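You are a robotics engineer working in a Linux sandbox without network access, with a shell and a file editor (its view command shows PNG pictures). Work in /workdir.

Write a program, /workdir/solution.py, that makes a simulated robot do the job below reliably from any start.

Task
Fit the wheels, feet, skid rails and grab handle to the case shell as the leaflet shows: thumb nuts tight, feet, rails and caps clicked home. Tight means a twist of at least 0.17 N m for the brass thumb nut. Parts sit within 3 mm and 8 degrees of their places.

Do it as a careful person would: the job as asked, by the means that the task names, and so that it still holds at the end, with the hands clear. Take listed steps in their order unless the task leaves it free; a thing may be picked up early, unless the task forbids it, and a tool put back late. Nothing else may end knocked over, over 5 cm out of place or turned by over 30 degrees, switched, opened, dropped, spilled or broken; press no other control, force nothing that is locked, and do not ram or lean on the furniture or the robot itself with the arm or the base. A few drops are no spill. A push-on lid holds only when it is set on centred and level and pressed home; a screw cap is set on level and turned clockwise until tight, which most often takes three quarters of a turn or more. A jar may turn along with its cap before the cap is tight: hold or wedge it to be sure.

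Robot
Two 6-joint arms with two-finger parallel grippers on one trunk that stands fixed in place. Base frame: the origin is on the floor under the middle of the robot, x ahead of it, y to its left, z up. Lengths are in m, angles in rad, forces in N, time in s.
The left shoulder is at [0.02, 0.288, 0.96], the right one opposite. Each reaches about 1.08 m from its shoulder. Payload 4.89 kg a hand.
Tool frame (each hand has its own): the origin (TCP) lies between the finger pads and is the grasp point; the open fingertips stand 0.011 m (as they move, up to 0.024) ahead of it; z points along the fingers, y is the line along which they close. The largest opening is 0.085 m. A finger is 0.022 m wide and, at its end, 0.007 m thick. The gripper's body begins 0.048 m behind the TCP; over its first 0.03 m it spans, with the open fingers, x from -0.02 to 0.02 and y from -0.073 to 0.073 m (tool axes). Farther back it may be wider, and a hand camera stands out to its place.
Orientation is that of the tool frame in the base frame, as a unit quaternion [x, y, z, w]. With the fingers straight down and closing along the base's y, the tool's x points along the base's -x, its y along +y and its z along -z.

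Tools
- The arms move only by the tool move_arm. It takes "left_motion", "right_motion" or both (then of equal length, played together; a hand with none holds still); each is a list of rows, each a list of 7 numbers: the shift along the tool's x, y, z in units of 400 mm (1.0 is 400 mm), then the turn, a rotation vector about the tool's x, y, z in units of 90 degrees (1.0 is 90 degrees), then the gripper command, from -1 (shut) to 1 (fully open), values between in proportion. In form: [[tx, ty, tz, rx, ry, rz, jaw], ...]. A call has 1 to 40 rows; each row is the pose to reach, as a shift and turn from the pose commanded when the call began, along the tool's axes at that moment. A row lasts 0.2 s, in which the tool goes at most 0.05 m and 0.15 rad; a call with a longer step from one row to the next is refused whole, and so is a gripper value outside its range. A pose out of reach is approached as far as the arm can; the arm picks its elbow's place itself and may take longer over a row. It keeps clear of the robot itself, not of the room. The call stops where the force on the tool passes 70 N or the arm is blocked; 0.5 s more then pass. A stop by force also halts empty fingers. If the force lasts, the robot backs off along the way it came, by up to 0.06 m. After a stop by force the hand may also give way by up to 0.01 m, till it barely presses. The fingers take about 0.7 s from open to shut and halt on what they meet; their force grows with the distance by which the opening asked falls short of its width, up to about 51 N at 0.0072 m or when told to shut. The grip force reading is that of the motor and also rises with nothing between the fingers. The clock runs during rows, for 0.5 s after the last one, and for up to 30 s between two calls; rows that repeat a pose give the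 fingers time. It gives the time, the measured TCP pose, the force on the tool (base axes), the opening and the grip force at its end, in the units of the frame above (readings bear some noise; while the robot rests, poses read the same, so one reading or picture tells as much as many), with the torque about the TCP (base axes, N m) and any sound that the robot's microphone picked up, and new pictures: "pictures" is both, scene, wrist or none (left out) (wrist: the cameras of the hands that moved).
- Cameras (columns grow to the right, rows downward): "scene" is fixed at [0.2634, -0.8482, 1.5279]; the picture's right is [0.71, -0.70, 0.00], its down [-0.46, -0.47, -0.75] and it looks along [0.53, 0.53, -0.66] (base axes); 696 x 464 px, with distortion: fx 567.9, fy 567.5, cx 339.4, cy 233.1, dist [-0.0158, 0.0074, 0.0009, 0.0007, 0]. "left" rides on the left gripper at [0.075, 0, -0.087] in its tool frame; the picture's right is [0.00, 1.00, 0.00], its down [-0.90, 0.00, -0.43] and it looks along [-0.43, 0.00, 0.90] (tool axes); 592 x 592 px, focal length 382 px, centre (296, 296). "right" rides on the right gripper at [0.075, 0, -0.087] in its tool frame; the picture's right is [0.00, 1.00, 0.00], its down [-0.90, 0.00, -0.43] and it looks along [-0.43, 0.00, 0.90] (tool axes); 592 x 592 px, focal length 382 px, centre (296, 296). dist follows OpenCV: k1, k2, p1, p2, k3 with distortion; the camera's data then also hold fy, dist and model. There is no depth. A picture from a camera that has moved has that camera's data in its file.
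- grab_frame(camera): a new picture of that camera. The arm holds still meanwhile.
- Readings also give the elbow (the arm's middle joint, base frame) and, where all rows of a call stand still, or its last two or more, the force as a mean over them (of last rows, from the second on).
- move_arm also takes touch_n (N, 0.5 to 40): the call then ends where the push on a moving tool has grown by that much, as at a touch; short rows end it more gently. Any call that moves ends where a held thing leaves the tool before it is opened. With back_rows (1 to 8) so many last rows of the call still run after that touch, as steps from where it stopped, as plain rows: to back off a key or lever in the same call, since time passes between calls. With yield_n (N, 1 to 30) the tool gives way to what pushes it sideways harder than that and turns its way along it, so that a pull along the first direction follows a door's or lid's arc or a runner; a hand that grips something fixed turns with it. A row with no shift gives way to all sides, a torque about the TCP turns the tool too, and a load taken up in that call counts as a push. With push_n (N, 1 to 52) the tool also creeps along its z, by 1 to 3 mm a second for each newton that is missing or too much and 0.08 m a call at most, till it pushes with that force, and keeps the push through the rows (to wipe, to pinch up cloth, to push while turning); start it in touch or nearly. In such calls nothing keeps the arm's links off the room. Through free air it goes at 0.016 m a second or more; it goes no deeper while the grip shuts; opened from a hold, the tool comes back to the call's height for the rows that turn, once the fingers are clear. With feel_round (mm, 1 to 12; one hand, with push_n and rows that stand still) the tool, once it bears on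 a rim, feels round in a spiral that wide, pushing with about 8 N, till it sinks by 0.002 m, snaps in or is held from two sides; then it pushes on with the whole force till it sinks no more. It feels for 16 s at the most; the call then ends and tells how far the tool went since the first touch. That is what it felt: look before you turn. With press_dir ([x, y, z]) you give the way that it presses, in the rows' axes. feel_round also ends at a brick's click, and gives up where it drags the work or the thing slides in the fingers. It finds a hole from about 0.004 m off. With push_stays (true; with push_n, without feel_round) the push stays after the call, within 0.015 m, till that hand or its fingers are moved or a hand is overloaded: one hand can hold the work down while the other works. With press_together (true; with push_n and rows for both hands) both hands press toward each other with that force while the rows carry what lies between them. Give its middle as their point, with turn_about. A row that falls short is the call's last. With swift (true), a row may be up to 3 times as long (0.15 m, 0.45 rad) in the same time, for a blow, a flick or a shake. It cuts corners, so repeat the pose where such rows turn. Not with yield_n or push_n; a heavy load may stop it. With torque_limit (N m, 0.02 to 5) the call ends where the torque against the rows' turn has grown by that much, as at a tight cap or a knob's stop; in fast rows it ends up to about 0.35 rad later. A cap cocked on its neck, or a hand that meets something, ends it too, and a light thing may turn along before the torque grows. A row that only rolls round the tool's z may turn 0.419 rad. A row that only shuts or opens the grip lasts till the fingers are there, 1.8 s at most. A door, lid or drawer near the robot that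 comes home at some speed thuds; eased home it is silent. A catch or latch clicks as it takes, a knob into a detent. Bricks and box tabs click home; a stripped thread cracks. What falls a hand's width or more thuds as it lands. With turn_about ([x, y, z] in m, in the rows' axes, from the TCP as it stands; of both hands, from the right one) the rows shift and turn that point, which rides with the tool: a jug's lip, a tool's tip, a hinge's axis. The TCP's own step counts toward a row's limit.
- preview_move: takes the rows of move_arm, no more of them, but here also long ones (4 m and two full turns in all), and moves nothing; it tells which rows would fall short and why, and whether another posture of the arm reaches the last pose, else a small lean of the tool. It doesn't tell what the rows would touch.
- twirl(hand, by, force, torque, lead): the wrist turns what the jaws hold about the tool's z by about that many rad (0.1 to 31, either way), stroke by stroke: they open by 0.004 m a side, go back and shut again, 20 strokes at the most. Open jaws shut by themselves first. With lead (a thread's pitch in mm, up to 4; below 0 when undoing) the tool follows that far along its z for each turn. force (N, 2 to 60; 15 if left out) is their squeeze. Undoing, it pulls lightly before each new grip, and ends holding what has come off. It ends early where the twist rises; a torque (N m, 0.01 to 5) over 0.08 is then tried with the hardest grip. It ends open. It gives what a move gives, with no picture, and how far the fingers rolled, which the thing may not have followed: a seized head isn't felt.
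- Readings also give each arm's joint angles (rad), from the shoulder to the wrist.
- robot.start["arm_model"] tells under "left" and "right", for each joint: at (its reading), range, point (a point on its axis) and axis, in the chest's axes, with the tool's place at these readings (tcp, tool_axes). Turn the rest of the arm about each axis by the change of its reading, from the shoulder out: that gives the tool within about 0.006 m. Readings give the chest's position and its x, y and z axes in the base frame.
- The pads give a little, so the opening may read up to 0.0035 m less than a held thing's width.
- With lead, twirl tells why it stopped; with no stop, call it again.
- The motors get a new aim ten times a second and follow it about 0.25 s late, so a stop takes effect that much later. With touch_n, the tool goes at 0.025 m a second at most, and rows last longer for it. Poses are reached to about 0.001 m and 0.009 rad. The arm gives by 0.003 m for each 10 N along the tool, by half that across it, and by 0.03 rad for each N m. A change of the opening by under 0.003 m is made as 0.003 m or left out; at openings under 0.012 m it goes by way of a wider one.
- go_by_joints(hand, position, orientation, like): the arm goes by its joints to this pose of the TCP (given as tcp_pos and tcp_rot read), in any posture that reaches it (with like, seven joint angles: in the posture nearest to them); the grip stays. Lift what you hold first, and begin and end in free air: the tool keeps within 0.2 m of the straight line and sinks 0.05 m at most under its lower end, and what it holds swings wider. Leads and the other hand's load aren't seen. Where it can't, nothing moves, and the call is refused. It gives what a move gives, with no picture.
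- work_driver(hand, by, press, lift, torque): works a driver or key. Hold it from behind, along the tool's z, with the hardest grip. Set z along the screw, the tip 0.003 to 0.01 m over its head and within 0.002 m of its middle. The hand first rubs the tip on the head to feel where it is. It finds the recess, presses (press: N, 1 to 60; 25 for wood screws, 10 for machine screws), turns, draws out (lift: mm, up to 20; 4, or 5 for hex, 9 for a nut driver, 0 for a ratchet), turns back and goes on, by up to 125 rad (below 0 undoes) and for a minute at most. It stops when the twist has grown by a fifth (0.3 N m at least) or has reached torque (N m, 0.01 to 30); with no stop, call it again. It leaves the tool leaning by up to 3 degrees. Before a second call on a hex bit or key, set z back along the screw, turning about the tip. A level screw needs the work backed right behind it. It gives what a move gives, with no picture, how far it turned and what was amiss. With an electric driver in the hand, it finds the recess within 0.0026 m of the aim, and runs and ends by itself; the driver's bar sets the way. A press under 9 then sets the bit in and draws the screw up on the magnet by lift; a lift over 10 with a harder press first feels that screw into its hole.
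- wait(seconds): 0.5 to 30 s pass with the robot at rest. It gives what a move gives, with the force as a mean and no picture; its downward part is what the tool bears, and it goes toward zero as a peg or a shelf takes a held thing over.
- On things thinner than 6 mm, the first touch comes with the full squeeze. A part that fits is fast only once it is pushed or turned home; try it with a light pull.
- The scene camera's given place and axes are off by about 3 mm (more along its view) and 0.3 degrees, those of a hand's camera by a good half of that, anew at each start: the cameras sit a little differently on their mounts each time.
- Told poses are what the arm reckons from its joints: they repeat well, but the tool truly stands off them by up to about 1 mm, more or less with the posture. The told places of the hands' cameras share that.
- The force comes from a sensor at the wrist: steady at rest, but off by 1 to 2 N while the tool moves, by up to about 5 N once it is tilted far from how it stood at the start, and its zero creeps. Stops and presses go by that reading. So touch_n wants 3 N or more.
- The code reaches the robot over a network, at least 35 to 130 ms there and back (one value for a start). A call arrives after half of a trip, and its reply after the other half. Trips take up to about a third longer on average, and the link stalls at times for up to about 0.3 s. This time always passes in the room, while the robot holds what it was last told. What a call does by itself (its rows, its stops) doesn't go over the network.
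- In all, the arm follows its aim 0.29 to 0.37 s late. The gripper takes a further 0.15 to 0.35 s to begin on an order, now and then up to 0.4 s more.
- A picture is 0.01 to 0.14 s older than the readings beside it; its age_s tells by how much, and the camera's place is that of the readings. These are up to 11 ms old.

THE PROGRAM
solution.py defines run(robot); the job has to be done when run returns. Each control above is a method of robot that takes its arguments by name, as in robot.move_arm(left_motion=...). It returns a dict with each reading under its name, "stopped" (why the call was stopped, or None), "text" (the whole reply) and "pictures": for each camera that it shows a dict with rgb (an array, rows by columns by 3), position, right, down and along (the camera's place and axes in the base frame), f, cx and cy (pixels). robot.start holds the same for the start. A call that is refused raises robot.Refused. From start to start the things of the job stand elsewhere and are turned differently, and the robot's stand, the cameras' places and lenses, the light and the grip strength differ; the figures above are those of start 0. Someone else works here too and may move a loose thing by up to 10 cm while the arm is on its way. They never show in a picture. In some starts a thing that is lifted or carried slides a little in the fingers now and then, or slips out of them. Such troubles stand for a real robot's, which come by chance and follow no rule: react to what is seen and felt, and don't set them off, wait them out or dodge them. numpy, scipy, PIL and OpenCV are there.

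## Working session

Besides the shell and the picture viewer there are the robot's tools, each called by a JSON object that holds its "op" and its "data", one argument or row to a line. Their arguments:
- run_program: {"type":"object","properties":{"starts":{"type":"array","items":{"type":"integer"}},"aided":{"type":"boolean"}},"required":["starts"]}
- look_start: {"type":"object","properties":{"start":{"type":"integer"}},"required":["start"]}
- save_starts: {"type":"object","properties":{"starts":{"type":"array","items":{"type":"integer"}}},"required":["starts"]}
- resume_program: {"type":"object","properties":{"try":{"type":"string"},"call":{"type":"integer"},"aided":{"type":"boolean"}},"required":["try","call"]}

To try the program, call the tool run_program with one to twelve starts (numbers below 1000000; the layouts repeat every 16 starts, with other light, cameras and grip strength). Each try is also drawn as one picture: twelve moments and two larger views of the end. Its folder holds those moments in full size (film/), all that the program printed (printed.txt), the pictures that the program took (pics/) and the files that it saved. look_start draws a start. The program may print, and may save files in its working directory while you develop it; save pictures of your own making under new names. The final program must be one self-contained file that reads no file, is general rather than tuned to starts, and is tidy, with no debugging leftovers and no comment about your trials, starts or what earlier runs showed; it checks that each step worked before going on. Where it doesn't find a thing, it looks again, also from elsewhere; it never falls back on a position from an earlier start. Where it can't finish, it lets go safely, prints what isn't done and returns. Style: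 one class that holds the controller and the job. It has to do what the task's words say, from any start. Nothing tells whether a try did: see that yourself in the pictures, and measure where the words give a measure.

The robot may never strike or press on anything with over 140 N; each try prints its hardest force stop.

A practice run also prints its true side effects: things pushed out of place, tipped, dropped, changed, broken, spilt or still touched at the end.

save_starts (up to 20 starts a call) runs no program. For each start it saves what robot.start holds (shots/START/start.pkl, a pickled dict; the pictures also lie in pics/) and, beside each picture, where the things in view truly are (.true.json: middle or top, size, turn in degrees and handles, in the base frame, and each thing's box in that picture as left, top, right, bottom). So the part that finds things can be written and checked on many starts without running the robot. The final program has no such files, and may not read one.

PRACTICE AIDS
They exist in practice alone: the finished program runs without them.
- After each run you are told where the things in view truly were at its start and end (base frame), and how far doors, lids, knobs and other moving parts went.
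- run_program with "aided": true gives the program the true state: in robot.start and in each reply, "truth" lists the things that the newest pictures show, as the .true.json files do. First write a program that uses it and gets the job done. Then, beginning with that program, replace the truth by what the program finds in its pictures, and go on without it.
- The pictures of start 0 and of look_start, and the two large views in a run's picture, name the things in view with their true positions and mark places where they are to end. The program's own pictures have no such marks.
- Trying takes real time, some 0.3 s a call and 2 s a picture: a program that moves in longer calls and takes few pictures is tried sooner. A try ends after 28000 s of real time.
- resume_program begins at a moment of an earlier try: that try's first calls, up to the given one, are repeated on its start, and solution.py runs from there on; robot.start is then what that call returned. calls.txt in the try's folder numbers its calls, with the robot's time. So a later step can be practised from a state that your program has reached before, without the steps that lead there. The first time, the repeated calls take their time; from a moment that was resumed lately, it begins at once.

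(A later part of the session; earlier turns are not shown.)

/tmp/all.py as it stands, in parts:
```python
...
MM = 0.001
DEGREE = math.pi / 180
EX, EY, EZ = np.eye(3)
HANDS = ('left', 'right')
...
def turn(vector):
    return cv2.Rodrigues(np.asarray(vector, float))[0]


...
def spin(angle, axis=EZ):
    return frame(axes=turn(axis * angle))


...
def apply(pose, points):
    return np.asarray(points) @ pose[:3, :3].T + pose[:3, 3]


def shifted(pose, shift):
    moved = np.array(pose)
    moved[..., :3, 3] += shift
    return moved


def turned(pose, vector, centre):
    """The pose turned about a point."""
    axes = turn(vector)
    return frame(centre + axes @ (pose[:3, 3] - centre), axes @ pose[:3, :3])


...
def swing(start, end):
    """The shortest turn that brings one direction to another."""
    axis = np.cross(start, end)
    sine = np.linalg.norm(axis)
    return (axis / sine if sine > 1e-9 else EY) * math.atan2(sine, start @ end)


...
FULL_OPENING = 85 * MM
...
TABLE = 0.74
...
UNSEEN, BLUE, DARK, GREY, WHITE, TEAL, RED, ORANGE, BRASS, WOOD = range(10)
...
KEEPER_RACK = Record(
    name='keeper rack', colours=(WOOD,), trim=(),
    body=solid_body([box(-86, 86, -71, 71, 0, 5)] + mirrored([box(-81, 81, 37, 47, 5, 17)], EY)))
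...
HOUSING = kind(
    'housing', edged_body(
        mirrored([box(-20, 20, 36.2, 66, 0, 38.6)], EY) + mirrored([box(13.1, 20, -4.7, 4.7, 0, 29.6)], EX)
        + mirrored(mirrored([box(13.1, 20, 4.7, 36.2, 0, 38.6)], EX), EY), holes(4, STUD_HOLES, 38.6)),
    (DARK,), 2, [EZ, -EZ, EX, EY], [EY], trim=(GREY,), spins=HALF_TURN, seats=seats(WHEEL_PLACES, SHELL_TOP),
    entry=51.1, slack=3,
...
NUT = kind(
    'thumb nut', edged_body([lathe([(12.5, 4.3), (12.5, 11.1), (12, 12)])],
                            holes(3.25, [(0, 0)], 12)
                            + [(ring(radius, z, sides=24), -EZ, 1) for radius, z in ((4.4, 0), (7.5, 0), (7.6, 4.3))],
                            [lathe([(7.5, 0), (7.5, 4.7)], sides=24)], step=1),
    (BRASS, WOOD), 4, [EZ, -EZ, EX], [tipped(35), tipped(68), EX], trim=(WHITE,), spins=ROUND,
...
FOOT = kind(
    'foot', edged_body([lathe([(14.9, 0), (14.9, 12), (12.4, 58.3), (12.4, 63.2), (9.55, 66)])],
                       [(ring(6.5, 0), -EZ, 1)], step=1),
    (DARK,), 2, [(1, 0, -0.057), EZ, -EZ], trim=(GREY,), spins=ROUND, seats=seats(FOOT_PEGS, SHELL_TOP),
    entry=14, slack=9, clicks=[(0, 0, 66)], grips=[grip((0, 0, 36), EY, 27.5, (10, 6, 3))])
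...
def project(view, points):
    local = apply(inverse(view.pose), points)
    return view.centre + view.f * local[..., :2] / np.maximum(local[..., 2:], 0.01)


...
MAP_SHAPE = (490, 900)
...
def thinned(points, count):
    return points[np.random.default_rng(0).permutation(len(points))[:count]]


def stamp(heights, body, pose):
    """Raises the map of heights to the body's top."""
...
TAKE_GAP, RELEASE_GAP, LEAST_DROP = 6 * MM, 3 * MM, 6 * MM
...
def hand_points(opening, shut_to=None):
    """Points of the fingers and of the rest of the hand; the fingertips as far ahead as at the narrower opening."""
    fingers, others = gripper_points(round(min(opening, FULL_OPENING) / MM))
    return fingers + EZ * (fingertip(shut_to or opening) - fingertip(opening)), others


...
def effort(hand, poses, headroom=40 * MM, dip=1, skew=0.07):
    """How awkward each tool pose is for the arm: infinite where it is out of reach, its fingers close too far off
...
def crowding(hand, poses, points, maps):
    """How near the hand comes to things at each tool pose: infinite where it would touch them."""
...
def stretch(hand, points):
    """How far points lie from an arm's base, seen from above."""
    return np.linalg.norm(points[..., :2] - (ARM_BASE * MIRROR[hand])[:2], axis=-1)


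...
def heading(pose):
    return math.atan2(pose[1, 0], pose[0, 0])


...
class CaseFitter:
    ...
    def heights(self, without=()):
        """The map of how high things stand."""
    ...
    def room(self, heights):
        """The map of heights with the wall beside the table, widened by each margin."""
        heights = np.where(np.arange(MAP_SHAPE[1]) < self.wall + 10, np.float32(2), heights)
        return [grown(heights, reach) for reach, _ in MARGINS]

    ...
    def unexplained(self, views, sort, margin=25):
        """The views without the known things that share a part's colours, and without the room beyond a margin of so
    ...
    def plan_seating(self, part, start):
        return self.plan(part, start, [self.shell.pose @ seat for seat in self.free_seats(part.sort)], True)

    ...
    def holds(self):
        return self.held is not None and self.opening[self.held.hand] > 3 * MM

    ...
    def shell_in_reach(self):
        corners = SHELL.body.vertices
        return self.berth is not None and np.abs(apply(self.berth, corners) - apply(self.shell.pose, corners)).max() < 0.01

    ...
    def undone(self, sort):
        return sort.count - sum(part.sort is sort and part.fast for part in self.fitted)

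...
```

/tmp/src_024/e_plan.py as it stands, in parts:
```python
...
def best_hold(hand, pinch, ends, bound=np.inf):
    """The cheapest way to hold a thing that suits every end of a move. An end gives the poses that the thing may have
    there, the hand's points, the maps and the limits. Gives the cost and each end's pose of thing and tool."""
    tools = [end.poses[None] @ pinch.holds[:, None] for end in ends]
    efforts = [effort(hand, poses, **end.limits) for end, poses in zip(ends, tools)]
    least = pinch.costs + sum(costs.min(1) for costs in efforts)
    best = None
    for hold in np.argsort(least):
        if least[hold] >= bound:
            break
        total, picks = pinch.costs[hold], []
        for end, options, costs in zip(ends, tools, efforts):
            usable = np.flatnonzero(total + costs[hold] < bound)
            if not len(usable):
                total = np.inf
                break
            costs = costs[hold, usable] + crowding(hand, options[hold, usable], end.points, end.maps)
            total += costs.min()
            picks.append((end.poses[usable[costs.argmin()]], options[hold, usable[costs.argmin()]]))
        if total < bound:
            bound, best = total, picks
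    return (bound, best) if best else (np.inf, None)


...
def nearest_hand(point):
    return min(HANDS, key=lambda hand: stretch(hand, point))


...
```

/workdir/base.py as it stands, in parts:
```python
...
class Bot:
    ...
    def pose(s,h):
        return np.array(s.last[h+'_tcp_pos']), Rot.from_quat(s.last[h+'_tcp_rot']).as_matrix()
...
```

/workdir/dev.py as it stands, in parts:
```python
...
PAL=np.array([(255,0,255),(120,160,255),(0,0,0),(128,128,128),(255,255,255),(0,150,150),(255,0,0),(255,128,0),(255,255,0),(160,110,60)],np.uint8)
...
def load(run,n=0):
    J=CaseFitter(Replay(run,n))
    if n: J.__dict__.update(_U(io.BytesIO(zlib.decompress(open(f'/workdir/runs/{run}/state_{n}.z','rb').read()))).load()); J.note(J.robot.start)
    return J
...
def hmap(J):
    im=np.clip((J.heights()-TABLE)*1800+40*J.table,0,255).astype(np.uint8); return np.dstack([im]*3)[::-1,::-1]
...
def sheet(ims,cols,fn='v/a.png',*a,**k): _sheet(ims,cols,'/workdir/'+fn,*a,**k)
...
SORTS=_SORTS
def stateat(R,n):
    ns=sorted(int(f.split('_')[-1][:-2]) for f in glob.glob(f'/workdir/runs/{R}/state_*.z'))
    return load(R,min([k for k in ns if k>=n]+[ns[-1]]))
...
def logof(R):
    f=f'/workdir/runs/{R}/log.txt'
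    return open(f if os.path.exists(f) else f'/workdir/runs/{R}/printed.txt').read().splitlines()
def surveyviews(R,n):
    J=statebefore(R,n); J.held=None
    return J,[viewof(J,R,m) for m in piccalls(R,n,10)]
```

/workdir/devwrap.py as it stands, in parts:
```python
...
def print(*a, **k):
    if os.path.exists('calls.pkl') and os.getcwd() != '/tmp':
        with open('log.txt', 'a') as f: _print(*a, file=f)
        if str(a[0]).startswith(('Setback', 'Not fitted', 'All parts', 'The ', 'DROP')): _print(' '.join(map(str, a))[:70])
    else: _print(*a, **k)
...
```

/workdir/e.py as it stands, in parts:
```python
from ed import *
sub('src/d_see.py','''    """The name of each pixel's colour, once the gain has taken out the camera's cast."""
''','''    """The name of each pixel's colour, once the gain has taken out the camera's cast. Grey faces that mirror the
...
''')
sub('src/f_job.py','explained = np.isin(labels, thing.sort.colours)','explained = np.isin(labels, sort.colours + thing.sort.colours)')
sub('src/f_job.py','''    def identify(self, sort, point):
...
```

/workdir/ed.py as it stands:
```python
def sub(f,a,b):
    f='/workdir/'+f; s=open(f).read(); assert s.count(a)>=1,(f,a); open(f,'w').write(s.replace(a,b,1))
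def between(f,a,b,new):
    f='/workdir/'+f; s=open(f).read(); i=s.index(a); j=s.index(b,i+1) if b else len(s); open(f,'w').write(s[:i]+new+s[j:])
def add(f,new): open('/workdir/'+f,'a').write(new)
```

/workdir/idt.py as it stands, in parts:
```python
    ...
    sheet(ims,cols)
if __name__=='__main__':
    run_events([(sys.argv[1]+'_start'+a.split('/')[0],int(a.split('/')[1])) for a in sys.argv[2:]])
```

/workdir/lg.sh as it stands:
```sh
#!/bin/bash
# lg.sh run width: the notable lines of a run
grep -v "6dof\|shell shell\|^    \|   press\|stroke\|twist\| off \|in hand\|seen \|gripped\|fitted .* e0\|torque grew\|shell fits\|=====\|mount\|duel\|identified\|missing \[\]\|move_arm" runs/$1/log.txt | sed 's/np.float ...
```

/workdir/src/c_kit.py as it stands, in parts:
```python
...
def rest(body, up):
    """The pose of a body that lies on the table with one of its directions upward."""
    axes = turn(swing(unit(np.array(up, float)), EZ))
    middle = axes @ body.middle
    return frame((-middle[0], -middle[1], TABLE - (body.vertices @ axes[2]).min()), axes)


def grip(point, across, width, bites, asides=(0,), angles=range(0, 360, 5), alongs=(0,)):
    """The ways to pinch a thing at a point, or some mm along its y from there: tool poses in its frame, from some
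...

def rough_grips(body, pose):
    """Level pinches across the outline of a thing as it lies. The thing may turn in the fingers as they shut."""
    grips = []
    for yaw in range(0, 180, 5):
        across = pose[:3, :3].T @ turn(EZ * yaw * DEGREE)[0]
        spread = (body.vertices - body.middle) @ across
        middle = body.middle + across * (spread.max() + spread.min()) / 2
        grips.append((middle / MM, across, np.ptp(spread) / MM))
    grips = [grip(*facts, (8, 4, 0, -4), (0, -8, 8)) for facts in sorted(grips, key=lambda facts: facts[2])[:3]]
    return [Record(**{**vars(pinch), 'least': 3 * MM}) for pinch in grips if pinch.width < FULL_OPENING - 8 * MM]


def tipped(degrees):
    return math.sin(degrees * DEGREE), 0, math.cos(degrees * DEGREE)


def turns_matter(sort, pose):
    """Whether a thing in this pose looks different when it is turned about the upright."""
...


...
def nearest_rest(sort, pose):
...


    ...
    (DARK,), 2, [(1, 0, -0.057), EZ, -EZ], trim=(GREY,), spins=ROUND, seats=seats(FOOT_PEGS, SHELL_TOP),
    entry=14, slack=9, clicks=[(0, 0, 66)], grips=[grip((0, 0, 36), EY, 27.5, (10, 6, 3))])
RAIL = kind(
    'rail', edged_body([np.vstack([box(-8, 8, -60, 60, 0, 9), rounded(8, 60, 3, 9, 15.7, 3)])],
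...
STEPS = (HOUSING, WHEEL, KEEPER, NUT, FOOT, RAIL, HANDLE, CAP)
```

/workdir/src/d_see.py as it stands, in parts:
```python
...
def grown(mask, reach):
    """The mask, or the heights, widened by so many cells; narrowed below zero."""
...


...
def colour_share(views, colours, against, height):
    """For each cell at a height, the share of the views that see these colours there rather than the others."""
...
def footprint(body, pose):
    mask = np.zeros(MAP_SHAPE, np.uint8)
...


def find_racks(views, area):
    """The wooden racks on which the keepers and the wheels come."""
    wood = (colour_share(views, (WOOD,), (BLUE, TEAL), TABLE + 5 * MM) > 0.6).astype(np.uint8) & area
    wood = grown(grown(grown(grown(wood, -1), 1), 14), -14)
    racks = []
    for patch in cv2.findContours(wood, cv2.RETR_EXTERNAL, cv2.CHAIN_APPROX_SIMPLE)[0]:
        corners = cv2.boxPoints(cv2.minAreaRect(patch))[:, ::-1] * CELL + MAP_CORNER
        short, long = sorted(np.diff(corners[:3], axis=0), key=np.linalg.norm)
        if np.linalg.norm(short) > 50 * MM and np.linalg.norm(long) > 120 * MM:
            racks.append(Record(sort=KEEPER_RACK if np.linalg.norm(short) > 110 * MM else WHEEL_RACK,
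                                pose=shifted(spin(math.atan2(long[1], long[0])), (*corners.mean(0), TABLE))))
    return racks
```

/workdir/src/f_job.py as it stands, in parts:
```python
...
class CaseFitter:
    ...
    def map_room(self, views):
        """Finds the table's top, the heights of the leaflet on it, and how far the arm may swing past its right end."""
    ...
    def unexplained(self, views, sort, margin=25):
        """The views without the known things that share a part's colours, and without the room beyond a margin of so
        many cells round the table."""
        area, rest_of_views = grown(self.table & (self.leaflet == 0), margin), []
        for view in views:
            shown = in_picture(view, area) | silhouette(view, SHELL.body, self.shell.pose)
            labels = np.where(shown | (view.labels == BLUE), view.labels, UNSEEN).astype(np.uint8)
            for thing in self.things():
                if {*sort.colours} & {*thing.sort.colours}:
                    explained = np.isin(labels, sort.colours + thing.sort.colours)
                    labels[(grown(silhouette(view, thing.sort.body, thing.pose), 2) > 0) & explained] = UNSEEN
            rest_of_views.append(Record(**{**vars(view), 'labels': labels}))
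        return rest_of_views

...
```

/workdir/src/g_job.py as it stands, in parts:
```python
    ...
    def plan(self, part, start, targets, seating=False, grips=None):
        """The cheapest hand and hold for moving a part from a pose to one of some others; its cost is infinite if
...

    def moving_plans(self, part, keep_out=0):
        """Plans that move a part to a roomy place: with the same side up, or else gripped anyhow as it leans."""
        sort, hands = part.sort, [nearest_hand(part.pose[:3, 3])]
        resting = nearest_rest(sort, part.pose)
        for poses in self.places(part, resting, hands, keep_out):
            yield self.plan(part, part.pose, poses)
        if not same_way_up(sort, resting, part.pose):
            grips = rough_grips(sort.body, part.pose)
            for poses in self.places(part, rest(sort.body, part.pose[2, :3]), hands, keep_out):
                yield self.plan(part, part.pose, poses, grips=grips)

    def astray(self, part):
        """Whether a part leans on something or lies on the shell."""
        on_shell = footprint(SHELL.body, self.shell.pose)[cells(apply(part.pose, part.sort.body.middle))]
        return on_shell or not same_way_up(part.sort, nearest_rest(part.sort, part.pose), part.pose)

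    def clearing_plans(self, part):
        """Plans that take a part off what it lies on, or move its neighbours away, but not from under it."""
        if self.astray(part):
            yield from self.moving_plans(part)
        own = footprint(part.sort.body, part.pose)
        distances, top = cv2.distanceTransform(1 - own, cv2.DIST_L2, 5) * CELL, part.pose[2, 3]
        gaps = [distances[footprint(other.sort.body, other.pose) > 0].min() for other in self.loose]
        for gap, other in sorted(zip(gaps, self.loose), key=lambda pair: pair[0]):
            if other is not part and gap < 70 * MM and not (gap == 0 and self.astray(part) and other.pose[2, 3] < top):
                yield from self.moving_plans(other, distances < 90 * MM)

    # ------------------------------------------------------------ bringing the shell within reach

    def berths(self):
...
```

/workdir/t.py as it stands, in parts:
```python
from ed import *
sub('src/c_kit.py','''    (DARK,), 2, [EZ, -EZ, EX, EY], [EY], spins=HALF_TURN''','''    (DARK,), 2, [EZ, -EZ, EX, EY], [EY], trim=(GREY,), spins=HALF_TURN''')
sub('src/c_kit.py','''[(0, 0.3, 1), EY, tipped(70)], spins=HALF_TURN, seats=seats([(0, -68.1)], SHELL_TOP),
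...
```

```bash
cd /workdir; ./lg.sh 028_start59 150 | grep -n "missing\|identify" | head -24; cat > q.py <<'E'
from idt import *
R='028_start59'
n=[int(l[1:].split()[0]) for l in logof(R) if '] missing' in l]
print(n)
J,V=surveyviews(R,n[2])
p=np.array([0.996,-0.438,0.746]); ims=[]
for v in V[:6]:
    c=project(v,p).astype(int); lo=np.clip(c-70,0,592-140); w=np.s_[lo[1]:lo[1]+140,lo[0]:lo[0]+140]
    ims+=[v.rgb[w],PAL[v.labels[w]],PAL[J.unexplained([v],NUT,-2)[0].labels[w]]]
sheet(ims,9,scale=1.4)
print([(t.sort.name,t.pose[:2,3],math.degrees(heading(t.pose))) for t in J.racks])
E
python q.py
```

```text
1:[12 51s] missing [('thumb nut', 1)]
2:[16 91s] identify thumb nut [ 0.91 -0.41  0.76] => 0.52/0.50 [ 1.  0. -0.] | 0.50/0.49[ 0. -0.  1.] 0.49/0.42[0.2 0.9 0.4]
3:[20 121s] identify thumb nut [ 0.88 -0.43  0.79] => 0.57/0.56 [ 1. -0. -0.] | 0.53/0.53[0. 0. 1.] 0.53/0.53[0. 0. 1.]
17:[65 265s] identify cap [ 0.73 -0.45  0.75] => 0.88/0.90 [ 0. -0.  1.] | 0.80/0.67[-0. -0. -1.] 0.80/0.67[-0. -0. -1.]
52:[297 906s] missing [('thumb nut', 1)]
54:[309 961s] missing [('thumb nut', 1)]
56:[321 1016s] missing [('thumb nut', 1)]
58:[333 1070s] missing [('thumb nut', 1)]
60:[345 1125s] missing [('thumb nut', 1)]
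62:[357 1180s] missing [('thumb nut', 1)]
64:[370 1235s] missing [('thumb nut', 1)]
66:[382 1289s] missing [('thumb nut', 1)]
68:[394 1342s] missing [('thumb nut', 1)]
70:[407 1397s] missing [('thumb nut', 1)]
71:[411 1414s] identify thumb nut [0.76 0.05 0.83] => 0.29/-0.18 [ 0.26 -0.45  0.86] | 0.28/-0.19[-0.2 -0.5 -0.9] 0.27/-0.20[-0.2 -0.2  1. ]
73:[425 1482s] missing [('thumb nut', 1)]
75:[437 1537s] missing [('thumb nut', 1)]
77:[449 1592s] missing [('thumb nut', 1)]
79:[461 1646s] missing [('thumb nut', 1)]
81:[473 1702s] missing [('thumb nut', 1)]
83:[485 1756s] missing [('thumb nut', 1)]
85:[497 1810s] missing [('thumb nut', 1)]
87:[509 1866s] missing [('thumb nut', 1)]
89:[521 1920s] missing [('thumb nut', 1)]
[12, 297, 309, 321, 333, 345, 357, 370, 382, 394, 407, 425, 437, 449, 461, 473, 485, 497, 509, 521]
[('keeper rack', array([ 0.95, -0.48]), 88.53123002247457), ('keeper rack', array([0.9 , 0.17]), 90.0)]
```

View /workdir/v/a.png

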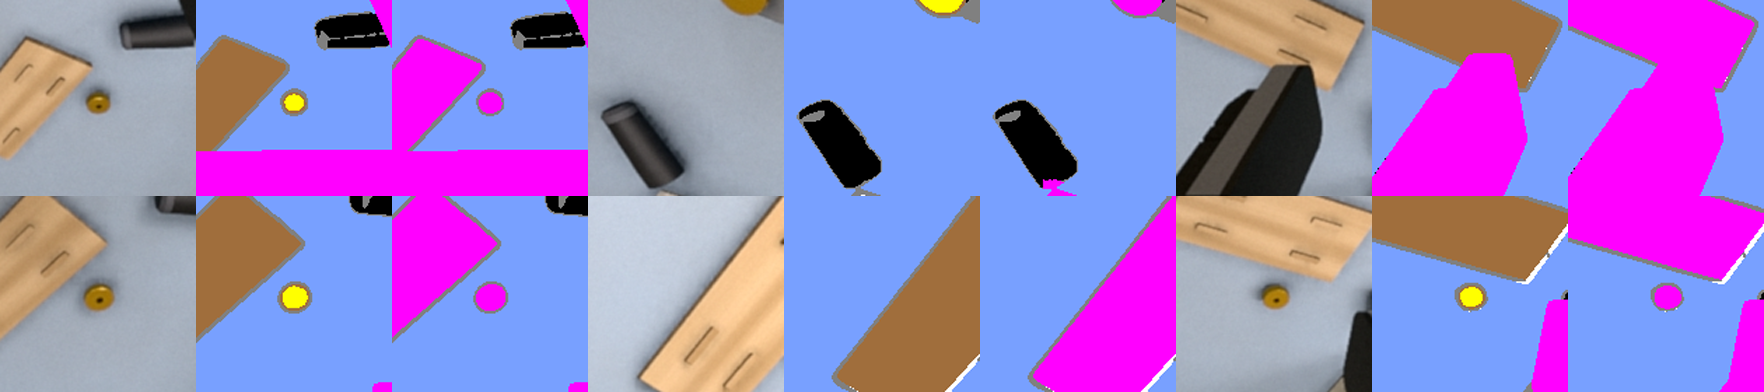

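```bash
cd /workdir && python - <<'E'
from ed import *
sub('src/f_job.py','explained = np.isin(labels, sort.colours + thing.sort.colours)','explained = np.isin(labels, [*thing.sort.colours, *{*sort.colours} & {*thing.sort.trim}])')
sub('src/d_see.py','wood = grown(grown(grown(grown(wood, -1), 1), 14), -14)','for reach in -1, 15, -28, 14:\n        wood = grown(wood, reach)')
E
cat > q.py <<'E'
from idt import *
from multiprocessing import Pool
def one(a):
    R,k=a
    n=[int(l[1:].split()[0]) for l in logof(R) if '] missing' in l]
    if k>=len(n) or (k==-1 and len(n)<2): return None
    J,V=surveyviews(R,n[k]); J.map_room(V)
    area=J.table&(J.leaflet==0)
    wood=(colour_share(V,(WOOD,),(BLUE,TEAL),TABLE+5*MM)>0.6).astype(np.uint8)&area
    racks=find_racks(V,area)
    im=np.dstack([wood*255]*3)
    for r in racks:
        f=footprint(r.sort.body,r.pose); im[(f-grown(f,-1))>0]=(255,0,0) if r.sort is KEEPER_RACK else (0,255,0)
    im=np.ascontiguousarray(im[210:370,130:730][::-1,::-1]); cv2.putText(im,f'{R[-2:]} {k}',(250,20),0,.6,(255,255,0),1)
    return im
if __name__=='__main__':
    runs=sorted(os.path.basename(f) for f in glob.glob('/workdir/runs/02[48]*'))
    with Pool(2) as p: ims=[i for i in p.map(one,[(R,k) for R in runs for k in (0,-1)]) if i is not None]
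    sheet(ims,4,scale=0.75)
E
python q.py
```

```text
(no output)
```

View /workdir/v/a.png

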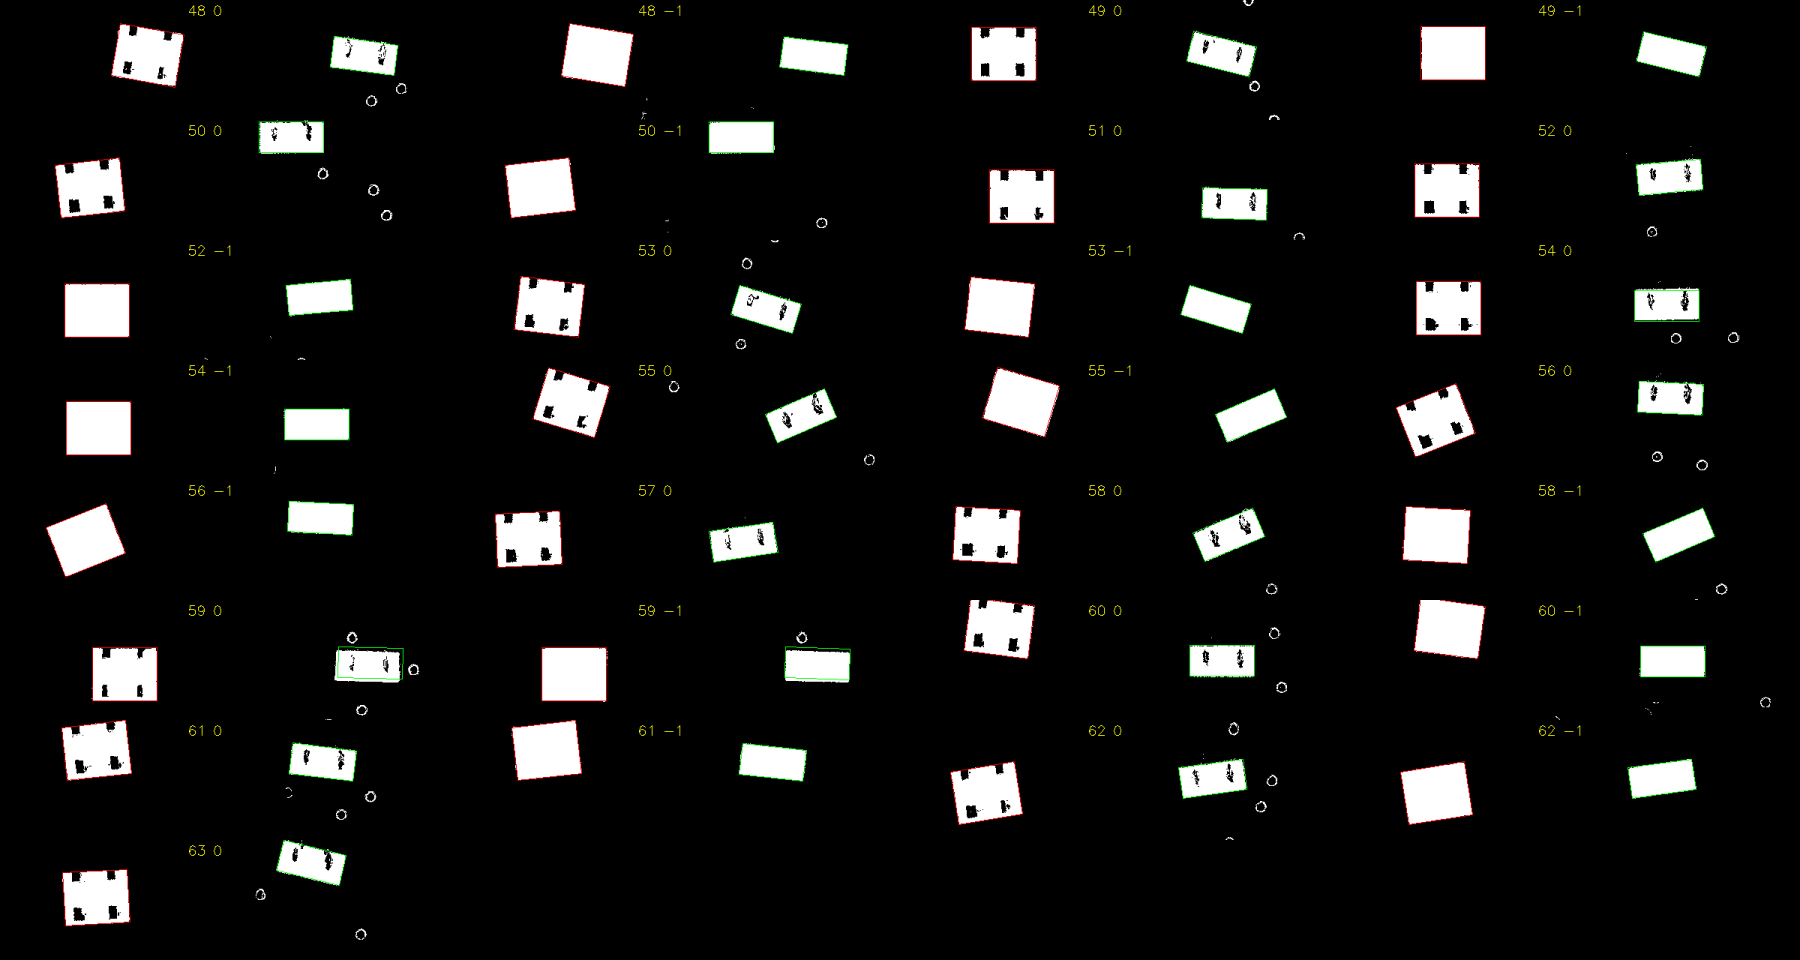

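```bash
cd /workdir && python - <<'E'
from ed import *
sub('src/d_see.py','for reach in -1, 15, -28, 14:','for reach in -2, 16, -28, 14:')
E
cat > q.py <<'E'
from idt import *
for R in ['028_start59']:
    n=[int(l[1:].split()[0]) for l in logof(R) if '] missing' in l]
    J,V=surveyviews(R,n[0]); J.map_room(V); print([(t.sort.name,t.pose[:2,3],math.degrees(heading(t.pose))) for t in find_racks(V,J.table&(J.leaflet==0))])
R='028_start61'
n=[int(l[1:].split()[0]) for l in logof(R) if '] missing' in l]
J,V=surveyviews(R,n[2])
foot=[p for p in J.loose if p.sort is FOOT][0]; print(foot.pose)
m=hmap(J); 
sheet([V[1].rgb,V[3].rgb,np.ascontiguousarray(m[:400,250:750])],3)
pinch=FOOT.grips[0]
for hand in HANDS:
    tools=(foot.pose@np.array(FOOT.spins))[None]@pinch.holds[:,None]
    e=effort(hand,tools,skew=0.5); print(hand,np.isfinite(e).sum(),e.min())
    if np.isfinite(e).any():
        T=tools[np.isfinite(e)]; maps=J.room(J.heights([foot]))
        c=crowding(hand,T[:2000],hand_points(pinch.width+2*TAKE_GAP,pinch.width),maps); print(np.isfinite(c).sum())
E
python q.py
```

```text
[('wheel rack', array([ 0.92, -0.48]), 88.75463330899106), ('keeper rack', array([0.9 , 0.17]), 90.0)]
[[ 0.01  0.99  0.13  1.07]
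 [ 0.06 -0.13  0.99 -0.16]
 [ 1.    0.   -0.06  0.76]
 [ 0.    0.    0.    1.  ]]
left 0 inf
right 0 inf
```

View /workdir/v/a.png

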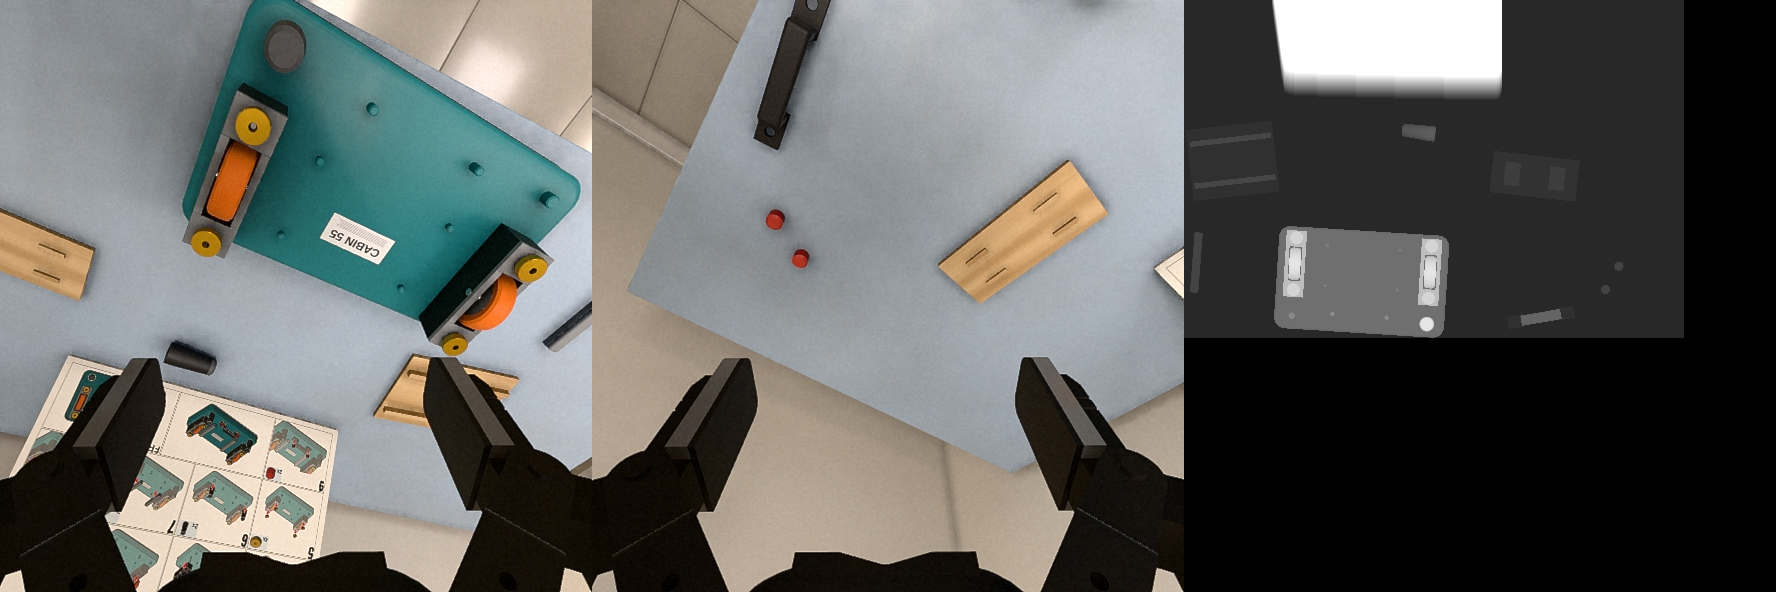

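```bash
cd /workdir && python - <<'E'
from ed import *
sub('src/c_kit.py','''    entry=14, slack=9, clicks=[(0, 0, 66)], grips=[grip((0, 0, 36), EY, 27.5, (10, 6, 3))])''','''    entry=14, slack=9, clicks=[(0, 0, 66)],
    grips=[grip((0, 0, 36), EY, 27.5, (10, 6, 3)), grip((0, 0, 33), EZ, 66, (8, 5))])''')
E
cat > q.py <<'E'
from idt import *
flat=np.full(MAP_SHAPE,TABLE,np.float32)
for sort in STEPS:
  for ri,resting in enumerate(sort.rests):
    out=[]
    for yaw in range(0,180,15):
        best=0
        for d in np.arange(1.10,0.8,-0.02):
            pose=shifted(spin(yaw*DEGREE)@resting,(0.06+d,-0.42,0)); h=flat.copy(); stamp(h,sort.body,pose)
            ok=False
            for pinch in sort.grips:
                tools=(pose@np.array(sort.spins))[None]@pinch.holds[:,None]
                e=effort('right',tools,skew=0.5); T=tools[np.isfinite(e)]
                if len(T) and np.isfinite(crowding('right',thinned(T,300),hand_points(pinch.width+2*TAKE_GAP,pinch.width),[h]*3)).any(): ok=True;break
            if ok: best=d;break
        out.append(f'{best:.2f}')
        if not turns_matter(sort,resting): break
    print(sort.name,resting[2,:3].round(1),' '.join(out))
E
time python q.py
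```

```text
housing [0. 0. 1.] 0.90 0.94 1.00 1.04 1.08 1.10 1.10 1.10 1.10 1.06 1.02 0.94
housing [-0.  0. -1.] 0.90 0.94 1.00 1.04 1.08 1.10 1.10 1.10 1.10 1.06 1.02 0.94
housing [1. 0. 0.] 0.90 0.94 1.00 1.04 1.08 1.10 1.10 1.10 1.10 1.06 1.02 0.94
housing [0. 1. 0.] 1.10 1.08 1.06 1.04 1.06 1.08 1.10 1.08 1.06 1.04 1.06 1.08
wheel [1. 0. 0.] 1.06 1.06 1.06 1.04 1.06 1.08 1.10 1.08 1.06 1.04 1.06 1.06
wheel [0.3 0.  1. ] 1.06 1.06 1.06 1.06 1.04 1.00 1.02 1.02 1.04 1.06 1.06 1.06
keeper [0. 0. 1.] 0.90 0.92 0.94 0.96 0.96 0.98 0.98 0.98 0.96 0.96 0.94 0.92
thumb nut [0. 0. 1.] 1.06
thumb nut [-0.  0. -1.] 1.06
thumb nut [1. 0. 0.] 1.08 1.08 1.06 1.04 1.02 1.00 0.98 0.98 1.02 1.04 1.06 1.06
foot [ 1.   0.  -0.1] 1.08 1.08 1.06 1.02 1.02 1.04 1.04 1.04 1.02 1.02 1.04 1.06
foot [0. 0. 1.] 1.08
foot [-0.  0. -1.] 1.08
rail [0. 0. 1.] 0.90 0.94 1.00 1.04 1.06 1.10 1.10 1.10 1.08 1.04 1.00 0.94
rail [-0.  0. -1.] 0.90 0.94 1.00 1.04 1.06 1.10 1.10 1.10 1.08 1.04 1.00 0.94
rail [1. 0. 0.] 0.90 0.94 1.00 1.04 1.08 1.10 1.10 1.10 1.08 1.04 1.00 0.94
rail [0. 1. 0.] 1.10 1.08 1.06 1.04 1.06 1.08 1.08 1.08 1.06 1.04 1.06 1.08
handle [0. 0. 1.] 1.08 1.08 1.06 1.02 1.04 1.06 1.06 1.06 1.04 1.02 1.04 1.06
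handle [-0.  0. -1.] 0.00 0.00 0.00 0.00 0.00 0.00 0.00 0.00 0.00 0.00 0.00 0.00
handle [ 0.   1.  -0.1] 0.90 0.94 0.96 0.98 1.00 1.02 1.04 1.02 1.02 1.00 0.96 0.94
cap [0. 0. 1.] 1.06
cap [-0.  0. -1.] 1.06
cap [1. 0. 0.] 1.06 1.06 1.06 1.04 1.02 1.00 0.98 0.98 1.02 1.04 1.06 1.06
real	0m15.300s
user	0m14.455s
sys	0m0.844s
```

```bash
cd /workdir && cat t2.py; cat > e.py <<'E'
from ed import *
between('src/c_kit.py','def rough_grips(','def tipped(','''def rough_grips(body, pose):
    """Level pinches across the middle of a thing as it lies, the narrowest first. The thing may turn in the fingers
    as they shut."""
    points, pinches = np.vstack([body.points, body.vertices]) - body.middle, []
    for yaw in range(0, 180, 10):
        across, along, _ = turn(EZ * yaw * DEGREE) @ pose[:3, :3]
        spread = points[np.abs(points @ along) < 25 * MM] @ across
        pinches.append((np.ptp(spread) / MM, (body.middle + across * (spread.max() + spread.min()) / 2) / MM, across))
    for width, point, across in sorted(pinches, key=lambda pinch: pinch[0]):
        if width * MM < FULL_OPENING - 8 * MM:
            yield Record(**{**vars(grip(point, across, width, (8, 4, 0, -4), (0, -8, 8))), 'least': 3 * MM})


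''')
between('src/e_plan.py','''    tools = [end.poses[None] @ pinch.holds[:, None] for end in ends]''','''        for end, options, costs in zip(''','''    first = ends[0].poses[None] @ pinch.holds[:, None]
    suited = np.isfinite(effort(hand, first, **ends[0].limits)).any(1)
    tools = [end.poses[None] @ pinch.holds[suited, None] for end in ends]
    efforts = [effort(hand, poses, **end.limits) for end, poses in zip(ends, tools)]
    least = pinch.costs[suited] + sum(costs.min(1) for costs in efforts)
    best = None
    for hold in np.argsort(least):
        if least[hold] >= bound:
            break
        total, picks = pinch.costs[suited][hold], []
''')
between('src/g_job.py','    def moving_plans(','    def astray(','''    def moving_plans(self, part, keep_out=0):
        """Plans that move a part to a roomy place: with the same side up, or else gripped anyhow as it lies."""
        sort, hands = part.sort, [nearest_hand(part.pose[:3, 3])]
        for poses in self.places(part, nearest_rest(sort, part.pose), hands, keep_out):
            yield self.plan(part, part.pose, poses)
        places = list(self.places(part, rest(sort.body, part.pose[2, :3]), hands, keep_out))[:3]
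        for pinch, poses in product(rough_grips(sort.body, part.pose), places):
            yield self.plan(part, part.pose, poses, grips=[pinch])

''')
sub('src/g_job.py','''        """Plans that take a part off what it lies on, or move its neighbours away, but not from under it."""
        if self.astray(part):
            yield from self.moving_plans(part)
        own''','''        """Plans that take a part off what it lies on, move its neighbours away, but not from under it, or just move
        it elsewhere."""
        if self.astray(part):
            yield from self.moving_plans(part)
        own''')
sub('src/g_job.py','''                yield from self.moving_plans(other, distances < 90 * MM)
''','''                yield from self.moving_plans(other, distances < 90 * MM)
        if not self.astray(part):
            yield from self.moving_plans(part)
''')
E
python e.py
```

```text
from idt import *
def show(p): return f'{p.part.sort.name} {p.hand} cost {p.cost:.2f} w{p.pinch.width*1000:.0f} up {p.start[2,:3].round(2)} -> {p.target[2,:3].round(2)} at {p.target[:2,3].round(2)} tool z {p.take[:3,2].round(2)}'
for a in sys.argv[1:]:
    r,s,n=a.split('_'); R,n=f'{r}_start{s}',int(n)
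    J,V,sort,point=event(R,n); J.dev=J.dev_fit=lambda *a:None
    part=Record(sort=sort,pose=pickle.load(open(f'/tmp/ev_{a}.pk','rb'))[2][0][0]); J.loose.append(part)
    J.fitted=[p for p in J.fitted if p.sort is not sort][:] + [p for p in J.fitted if p.sort is sort][:sort.count-1]
    print(a,sort.name)
    for _ in range(5):
        t=time.time(); p=J.plan_seating(part,part.pose)
        if np.isfinite(p.cost): print('    seat',show(p)); break
        for f in (J.staging_plans,J.clearing_plans):
            p=next((p for p in f(part) if np.isfinite(p.cost)),None); print('    ',f.__name__,p and show(p),f'{time.time()-t:.1f}s')
            if p: break
        if not p: break
        so=p.part.sort; res=nearest_rest(so,p.target); up=max((p.target@s for s in so.spins),key=lambda q:q[2,:3]@res[2,:3])
        q=turned(up,swing(up[:3,:3]@res[2,:3],EZ),apply(up,so.body.middle)); q[2,3]-=apply(q,so.body.vertices)[:,2].min()-TABLE
        p.part.pose=q; J.used_spots.append(q[:2,3])
```

```bash
cd /workdir && cat > t8.py <<'E'
"""offline fuzz of the planning chain: t8.py seed count [sort names]"""
from idt import *
from multiprocessing import Pool
def show(p): return f'{p.part.sort.name[:4]} {p.hand[0]} w{p.pinch.width*1000:.0f}{"R" if p.pinch.least<4*MM else ""} {p.target[2,:3].round(1)}'.replace('-0. ','0').replace('0. ','0').replace('  ',' ')
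RUNS=[f'024_start{k}' for k in (48,51,54,55)]+[f'028_start{k}' for k in (56,57,58,60,62,63)]
def states(R): return sorted(int(f.split('_')[-1][:-2]) for f in glob.glob(f'/workdir/runs/{R}/state_*.z'))
def setup(seed,names):
    rng=np.random.default_rng(seed); R=RUNS[rng.integers(len(RUNS))]
    sort=SORTS[names[rng.integers(len(names))]]
    for n in rng.permutation(states(R)):
        J=load(R,int(n)); J.used_spots=[]
        if next((s for s in STEPS if J.undone(s)),None) is sort and any(p.sort is sort for p in J.loose) and (sort is HOUSING or J.shell_in_reach()): break
    else: return None
    J.dev=J.dev_fit=lambda *a:None
    parts=[p for p in J.loose if p.sort is sort]; part=parts[rng.integers(len(parts))]
    ground=J.heights([part]); ri=rng.integers(len(sort.rests)); shell=J.shell.pose[:2,3]
    for _ in range(500):
        spot=part.pose[:2,3]+rng.normal(size=2)*0.045
        if rng.random()<0.4: spot+=(shell-spot)*rng.random()
        pose=shifted(spin(rng.uniform(0,6.3))@sort.rests[ri],(*spot,0)); f=footprint(sort.body,pose)>0
        g=ground[f]
        if J.table[f].all() and np.ptp(g)<0.001: break
    else: return None
    pose[2,3]+=g.max()-TABLE; part.pose=pose
    return J,R,n,part,ri,g.max()-TABLE
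def one(a):
    seed,names=a; s=setup(seed,names)
    if s is None: return None
    J,R,n,part,ri,level=s; sort=part.sort; t=time.time(); mid=apply(part.pose,sort.body.middle)
    out=f'{seed} {R[-2:]}/{n} {sort.name} up{sort.rests[ri][2,:3].round(1)} at {mid[:2].round(2)} lv{level*1000:.0f} d{stretch(nearest_hand(mid),mid):.2f}: '; ok=False
    for _ in range(8):
        p=J.plan_seating(part,part.pose)
        if np.isfinite(p.cost): ok=True; break
        for f in (J.staging_plans,J.clearing_plans):
            p=next((p for p in f(part) if np.isfinite(p.cost)),None)
            if p: break
        if not p: out+='STUCK '; break
        out+=f.__name__[0]+':'+show(p)+' | '
        so=p.part.sort; res=nearest_rest(so,p.target); up=max((p.target@s for s in so.spins),key=lambda q:q[2,:3]@res[2,:3])
        q=turned(up,swing(up[:3,:3]@res[2,:3],EZ),apply(up,so.body.middle)); q[2,3]-=apply(q,so.body.vertices)[:,2].min()-TABLE
        p.part.pose=q; J.used_spots.append(q[:2,3])
    return ok,_,out+f'{time.time()-t:.0f}s',sort.name,ri
if __name__=='__main__':
    names=[x.replace('_',' ') for x in sys.argv[3:]] or [s.name for s in STEPS]; tally={}
    with Pool(2) as p:
        for r in p.imap_unordered(one,[(int(sys.argv[1])+k,names) for k in range(int(sys.argv[2]))]):
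            if r is None: continue
            tally.setdefault(r[3:],[]).append(r[1] if r[0] else 'X')
            if not r[0] or r[1]>3 or os.environ.get('ALL'): print('ok  ' if r[0] else 'FAIL',r[2][:230],flush=True)
    for k in sorted(tally): print(k,''.join(map(str,tally[k])))
E
timeout 560 python t8.py 0 200
```

```text
FAIL 14 51/455 handle up[-0.  0. -1.] at [ 0.74 -0.42] lv0 d0.68: c:hand r w21R [0 0-1.] | c:hand r w20R [ 0 0-1.] | c:hand r w24R [ 0 0-1.] | c:hand r w24R [ 0 0-1.] | c:hand r w24R [ 0 0-1.] | c:hand r w24R [ 0 0-1.] | c:hand r w24R 
FAIL 13 62/475 handle up[-0.  0. -1.] at [ 0.7  -0.33] lv0 d0.65: c:cap r w18 [001.] | c:hand r w21R [0 0-1.] | c:hand r w20R [ 0 0-1.] | c:hand r w20R [ 0 0-1.] | c:hand r w20R [0 0-1.] | c:hand r w20R [0 0-1.] | c:hand r w20R [ 0 0-1
FAIL 21 55/497 handle up[-0.  0. -1.] at [ 0.84 -0.3 ] lv0 d0.79: c:hand r w22R [0 0-1.] | c:hand r w20R [0 0-1.] | c:hand r w20R [0 0-1.] | c:hand r w20R [0 0-1.] | c:hand r w20R [0 0-1.] | c:hand r w20R [ 0 0-1.] | c:hand r w20R [ 0 
FAIL 42 48/474 handle up[-0.  0. -1.] at [ 0.71 -0.4 ] lv0 d0.65: c:cap r w18 [001.] | c:hand r w22R [0 0-1.] | c:hand r w20R [ 0 0-1.] | c:hand r w20R [ 0 0-1.] | c:hand r w20R [ 0 0-1.] | c:hand r w20R [ 0 0-1.] | c:hand r w20R [ 0 0
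FAIL 50 60/642 handle up[-0.  0. -1.] at [ 0.71 -0.56] lv0 d0.67: c:hand r w21R [0 0-1.] | c:hand r w20R [0 0-1.] | c:hand r w20R [0 0-1.] | c:hand r w20R [ 0 0-1.] | c:hand r w24R [ 0 0-1.] | c:hand r w24R [ 0 0-1.] | c:hand r w20R [0
FAIL 55 63/495 handle up[-0.  0. -1.] at [ 0.7  -0.41] lv0 d0.64: c:cap r w18 [001.] | c:hand r w23R [0 0-1.] | c:hand r w20R [0 0-1.] | c:hand r w20R [0 0-1.] | c:hand r w20R [0 0-1.] | c:hand r w20R [0 0-1.] | c:hand r w20R [0 0-1.] 
FAIL 77 48/474 handle up[-0.  0. -1.] at [ 0.7  -0.39] lv0 d0.64: c:cap r w18 [001.] | c:hand r w21R [0 0-1.] | c:hand r w20R [ 0 0-1.] | c:hand r w20R [0 0-1.] | c:hand r w20R [0 0-1.] | c:hand r w20R [0 0-1.] | c:cap r w18 [001.] | c
FAIL 104 60/642 handle up[-0.  0. -1.] at [ 0.74 -0.54] lv0 d0.69: c:hand r w24R [0 0-1.] | c:hand r w24R [0 0-1.] | c:hand r w20R [ 0 0-1.] | c:hand r w20R [ 0 0-1.] | c:hand r w20R [ 0 0-1.] | c:hand r w24R [ 0 0-1.] | c:hand r w24R 
FAIL 120 55/497 handle up[-0.  0. -1.] at [ 0.74 -0.34] lv0 d0.69: c:hand r w23R [0 0-1.] | c:hand r w20R [ 0 0-1.] | c:hand r w20R [0 0-1.] | c:hand r w20R [0 0-1.] | c:hand r w20R [0 0-1.] | c:hand r w20R [ 0 0-1.] | c:hand r w24R [ 
FAIL 124 62/475 handle up[-0.  0. -1.] at [ 0.7 -0.3] lv0 d0.65: c:cap r w18 [001.] | c:hand r w22R [0 0-1.] | c:hand r w20R [0 0-1.] | c:hand r w20R [0 0-1.] | c:cap r w18 [001.] | c:hand r w20R [0 0-1.] | c:hand r w20R [0 0-1.] | c:h
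FAIL 170 60/642 handle up[-0.  0. -1.] at [ 0.71 -0.54] lv0 d0.66: c:hand r w23R [0 0-1.] | c:hand r w24R [0 0-1.] | c:hand r w20R [ 0 0-1.] | c:hand r w20R [ 0 0-1.] | c:hand r w20R [ 0 0-1.] | c:hand r w24R [ 0 0-1.] | c:hand r w24R 
FAIL 198 56/586 handle up[-0.  0. -1.] at [ 0.79 -0.5 ] lv0 d0.73: c:cap r w18 [001.] | c:hand r w22R [0 0-1.] | c:hand r w20R [ 0 0-1.] | c:hand r w20R [ 0 0-1.] | c:hand r w20R [ 0 0-1.] | c:hand r w24R [ 0 0-1.] | c:hand r w24R [ 0 
('cap', np.int64(0)) 01000000000
('cap', np.int64(1)) 2222
('cap', np.int64(2)) 1112112121111111
('foot', np.int64(0)) 11111111
('foot', np.int64(1)) 0000000000000
('foot', np.int64(2)) 111111
('handle', np.int64(0)) 00100000000
('handle', np.int64(1)) XXXXXXXXXXXX
('handle', np.int64(2)) 1111121
('housing', np.int64(0)) 00000000
('housing', np.int64(1)) 11111
('housing', np.int64(2)) 111
('housing', np.int64(3)) 000000
('keeper', np.int64(0)) 01021010000011010001
('rail', np.int64(0)) 00000000
('rail', np.int64(1)) 2221222
('rail', np.int64(2)) 2222221222
('rail', np.int64(3)) 1121
('thumb nut', np.int64(0)) 110000
('thumb nut', np.int64(1)) 2232222
('thumb nut', np.int64(2)) 111111111
('wheel', np.int64(0)) 000000000
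('wheel', np.int64(1)) 1111111111
```

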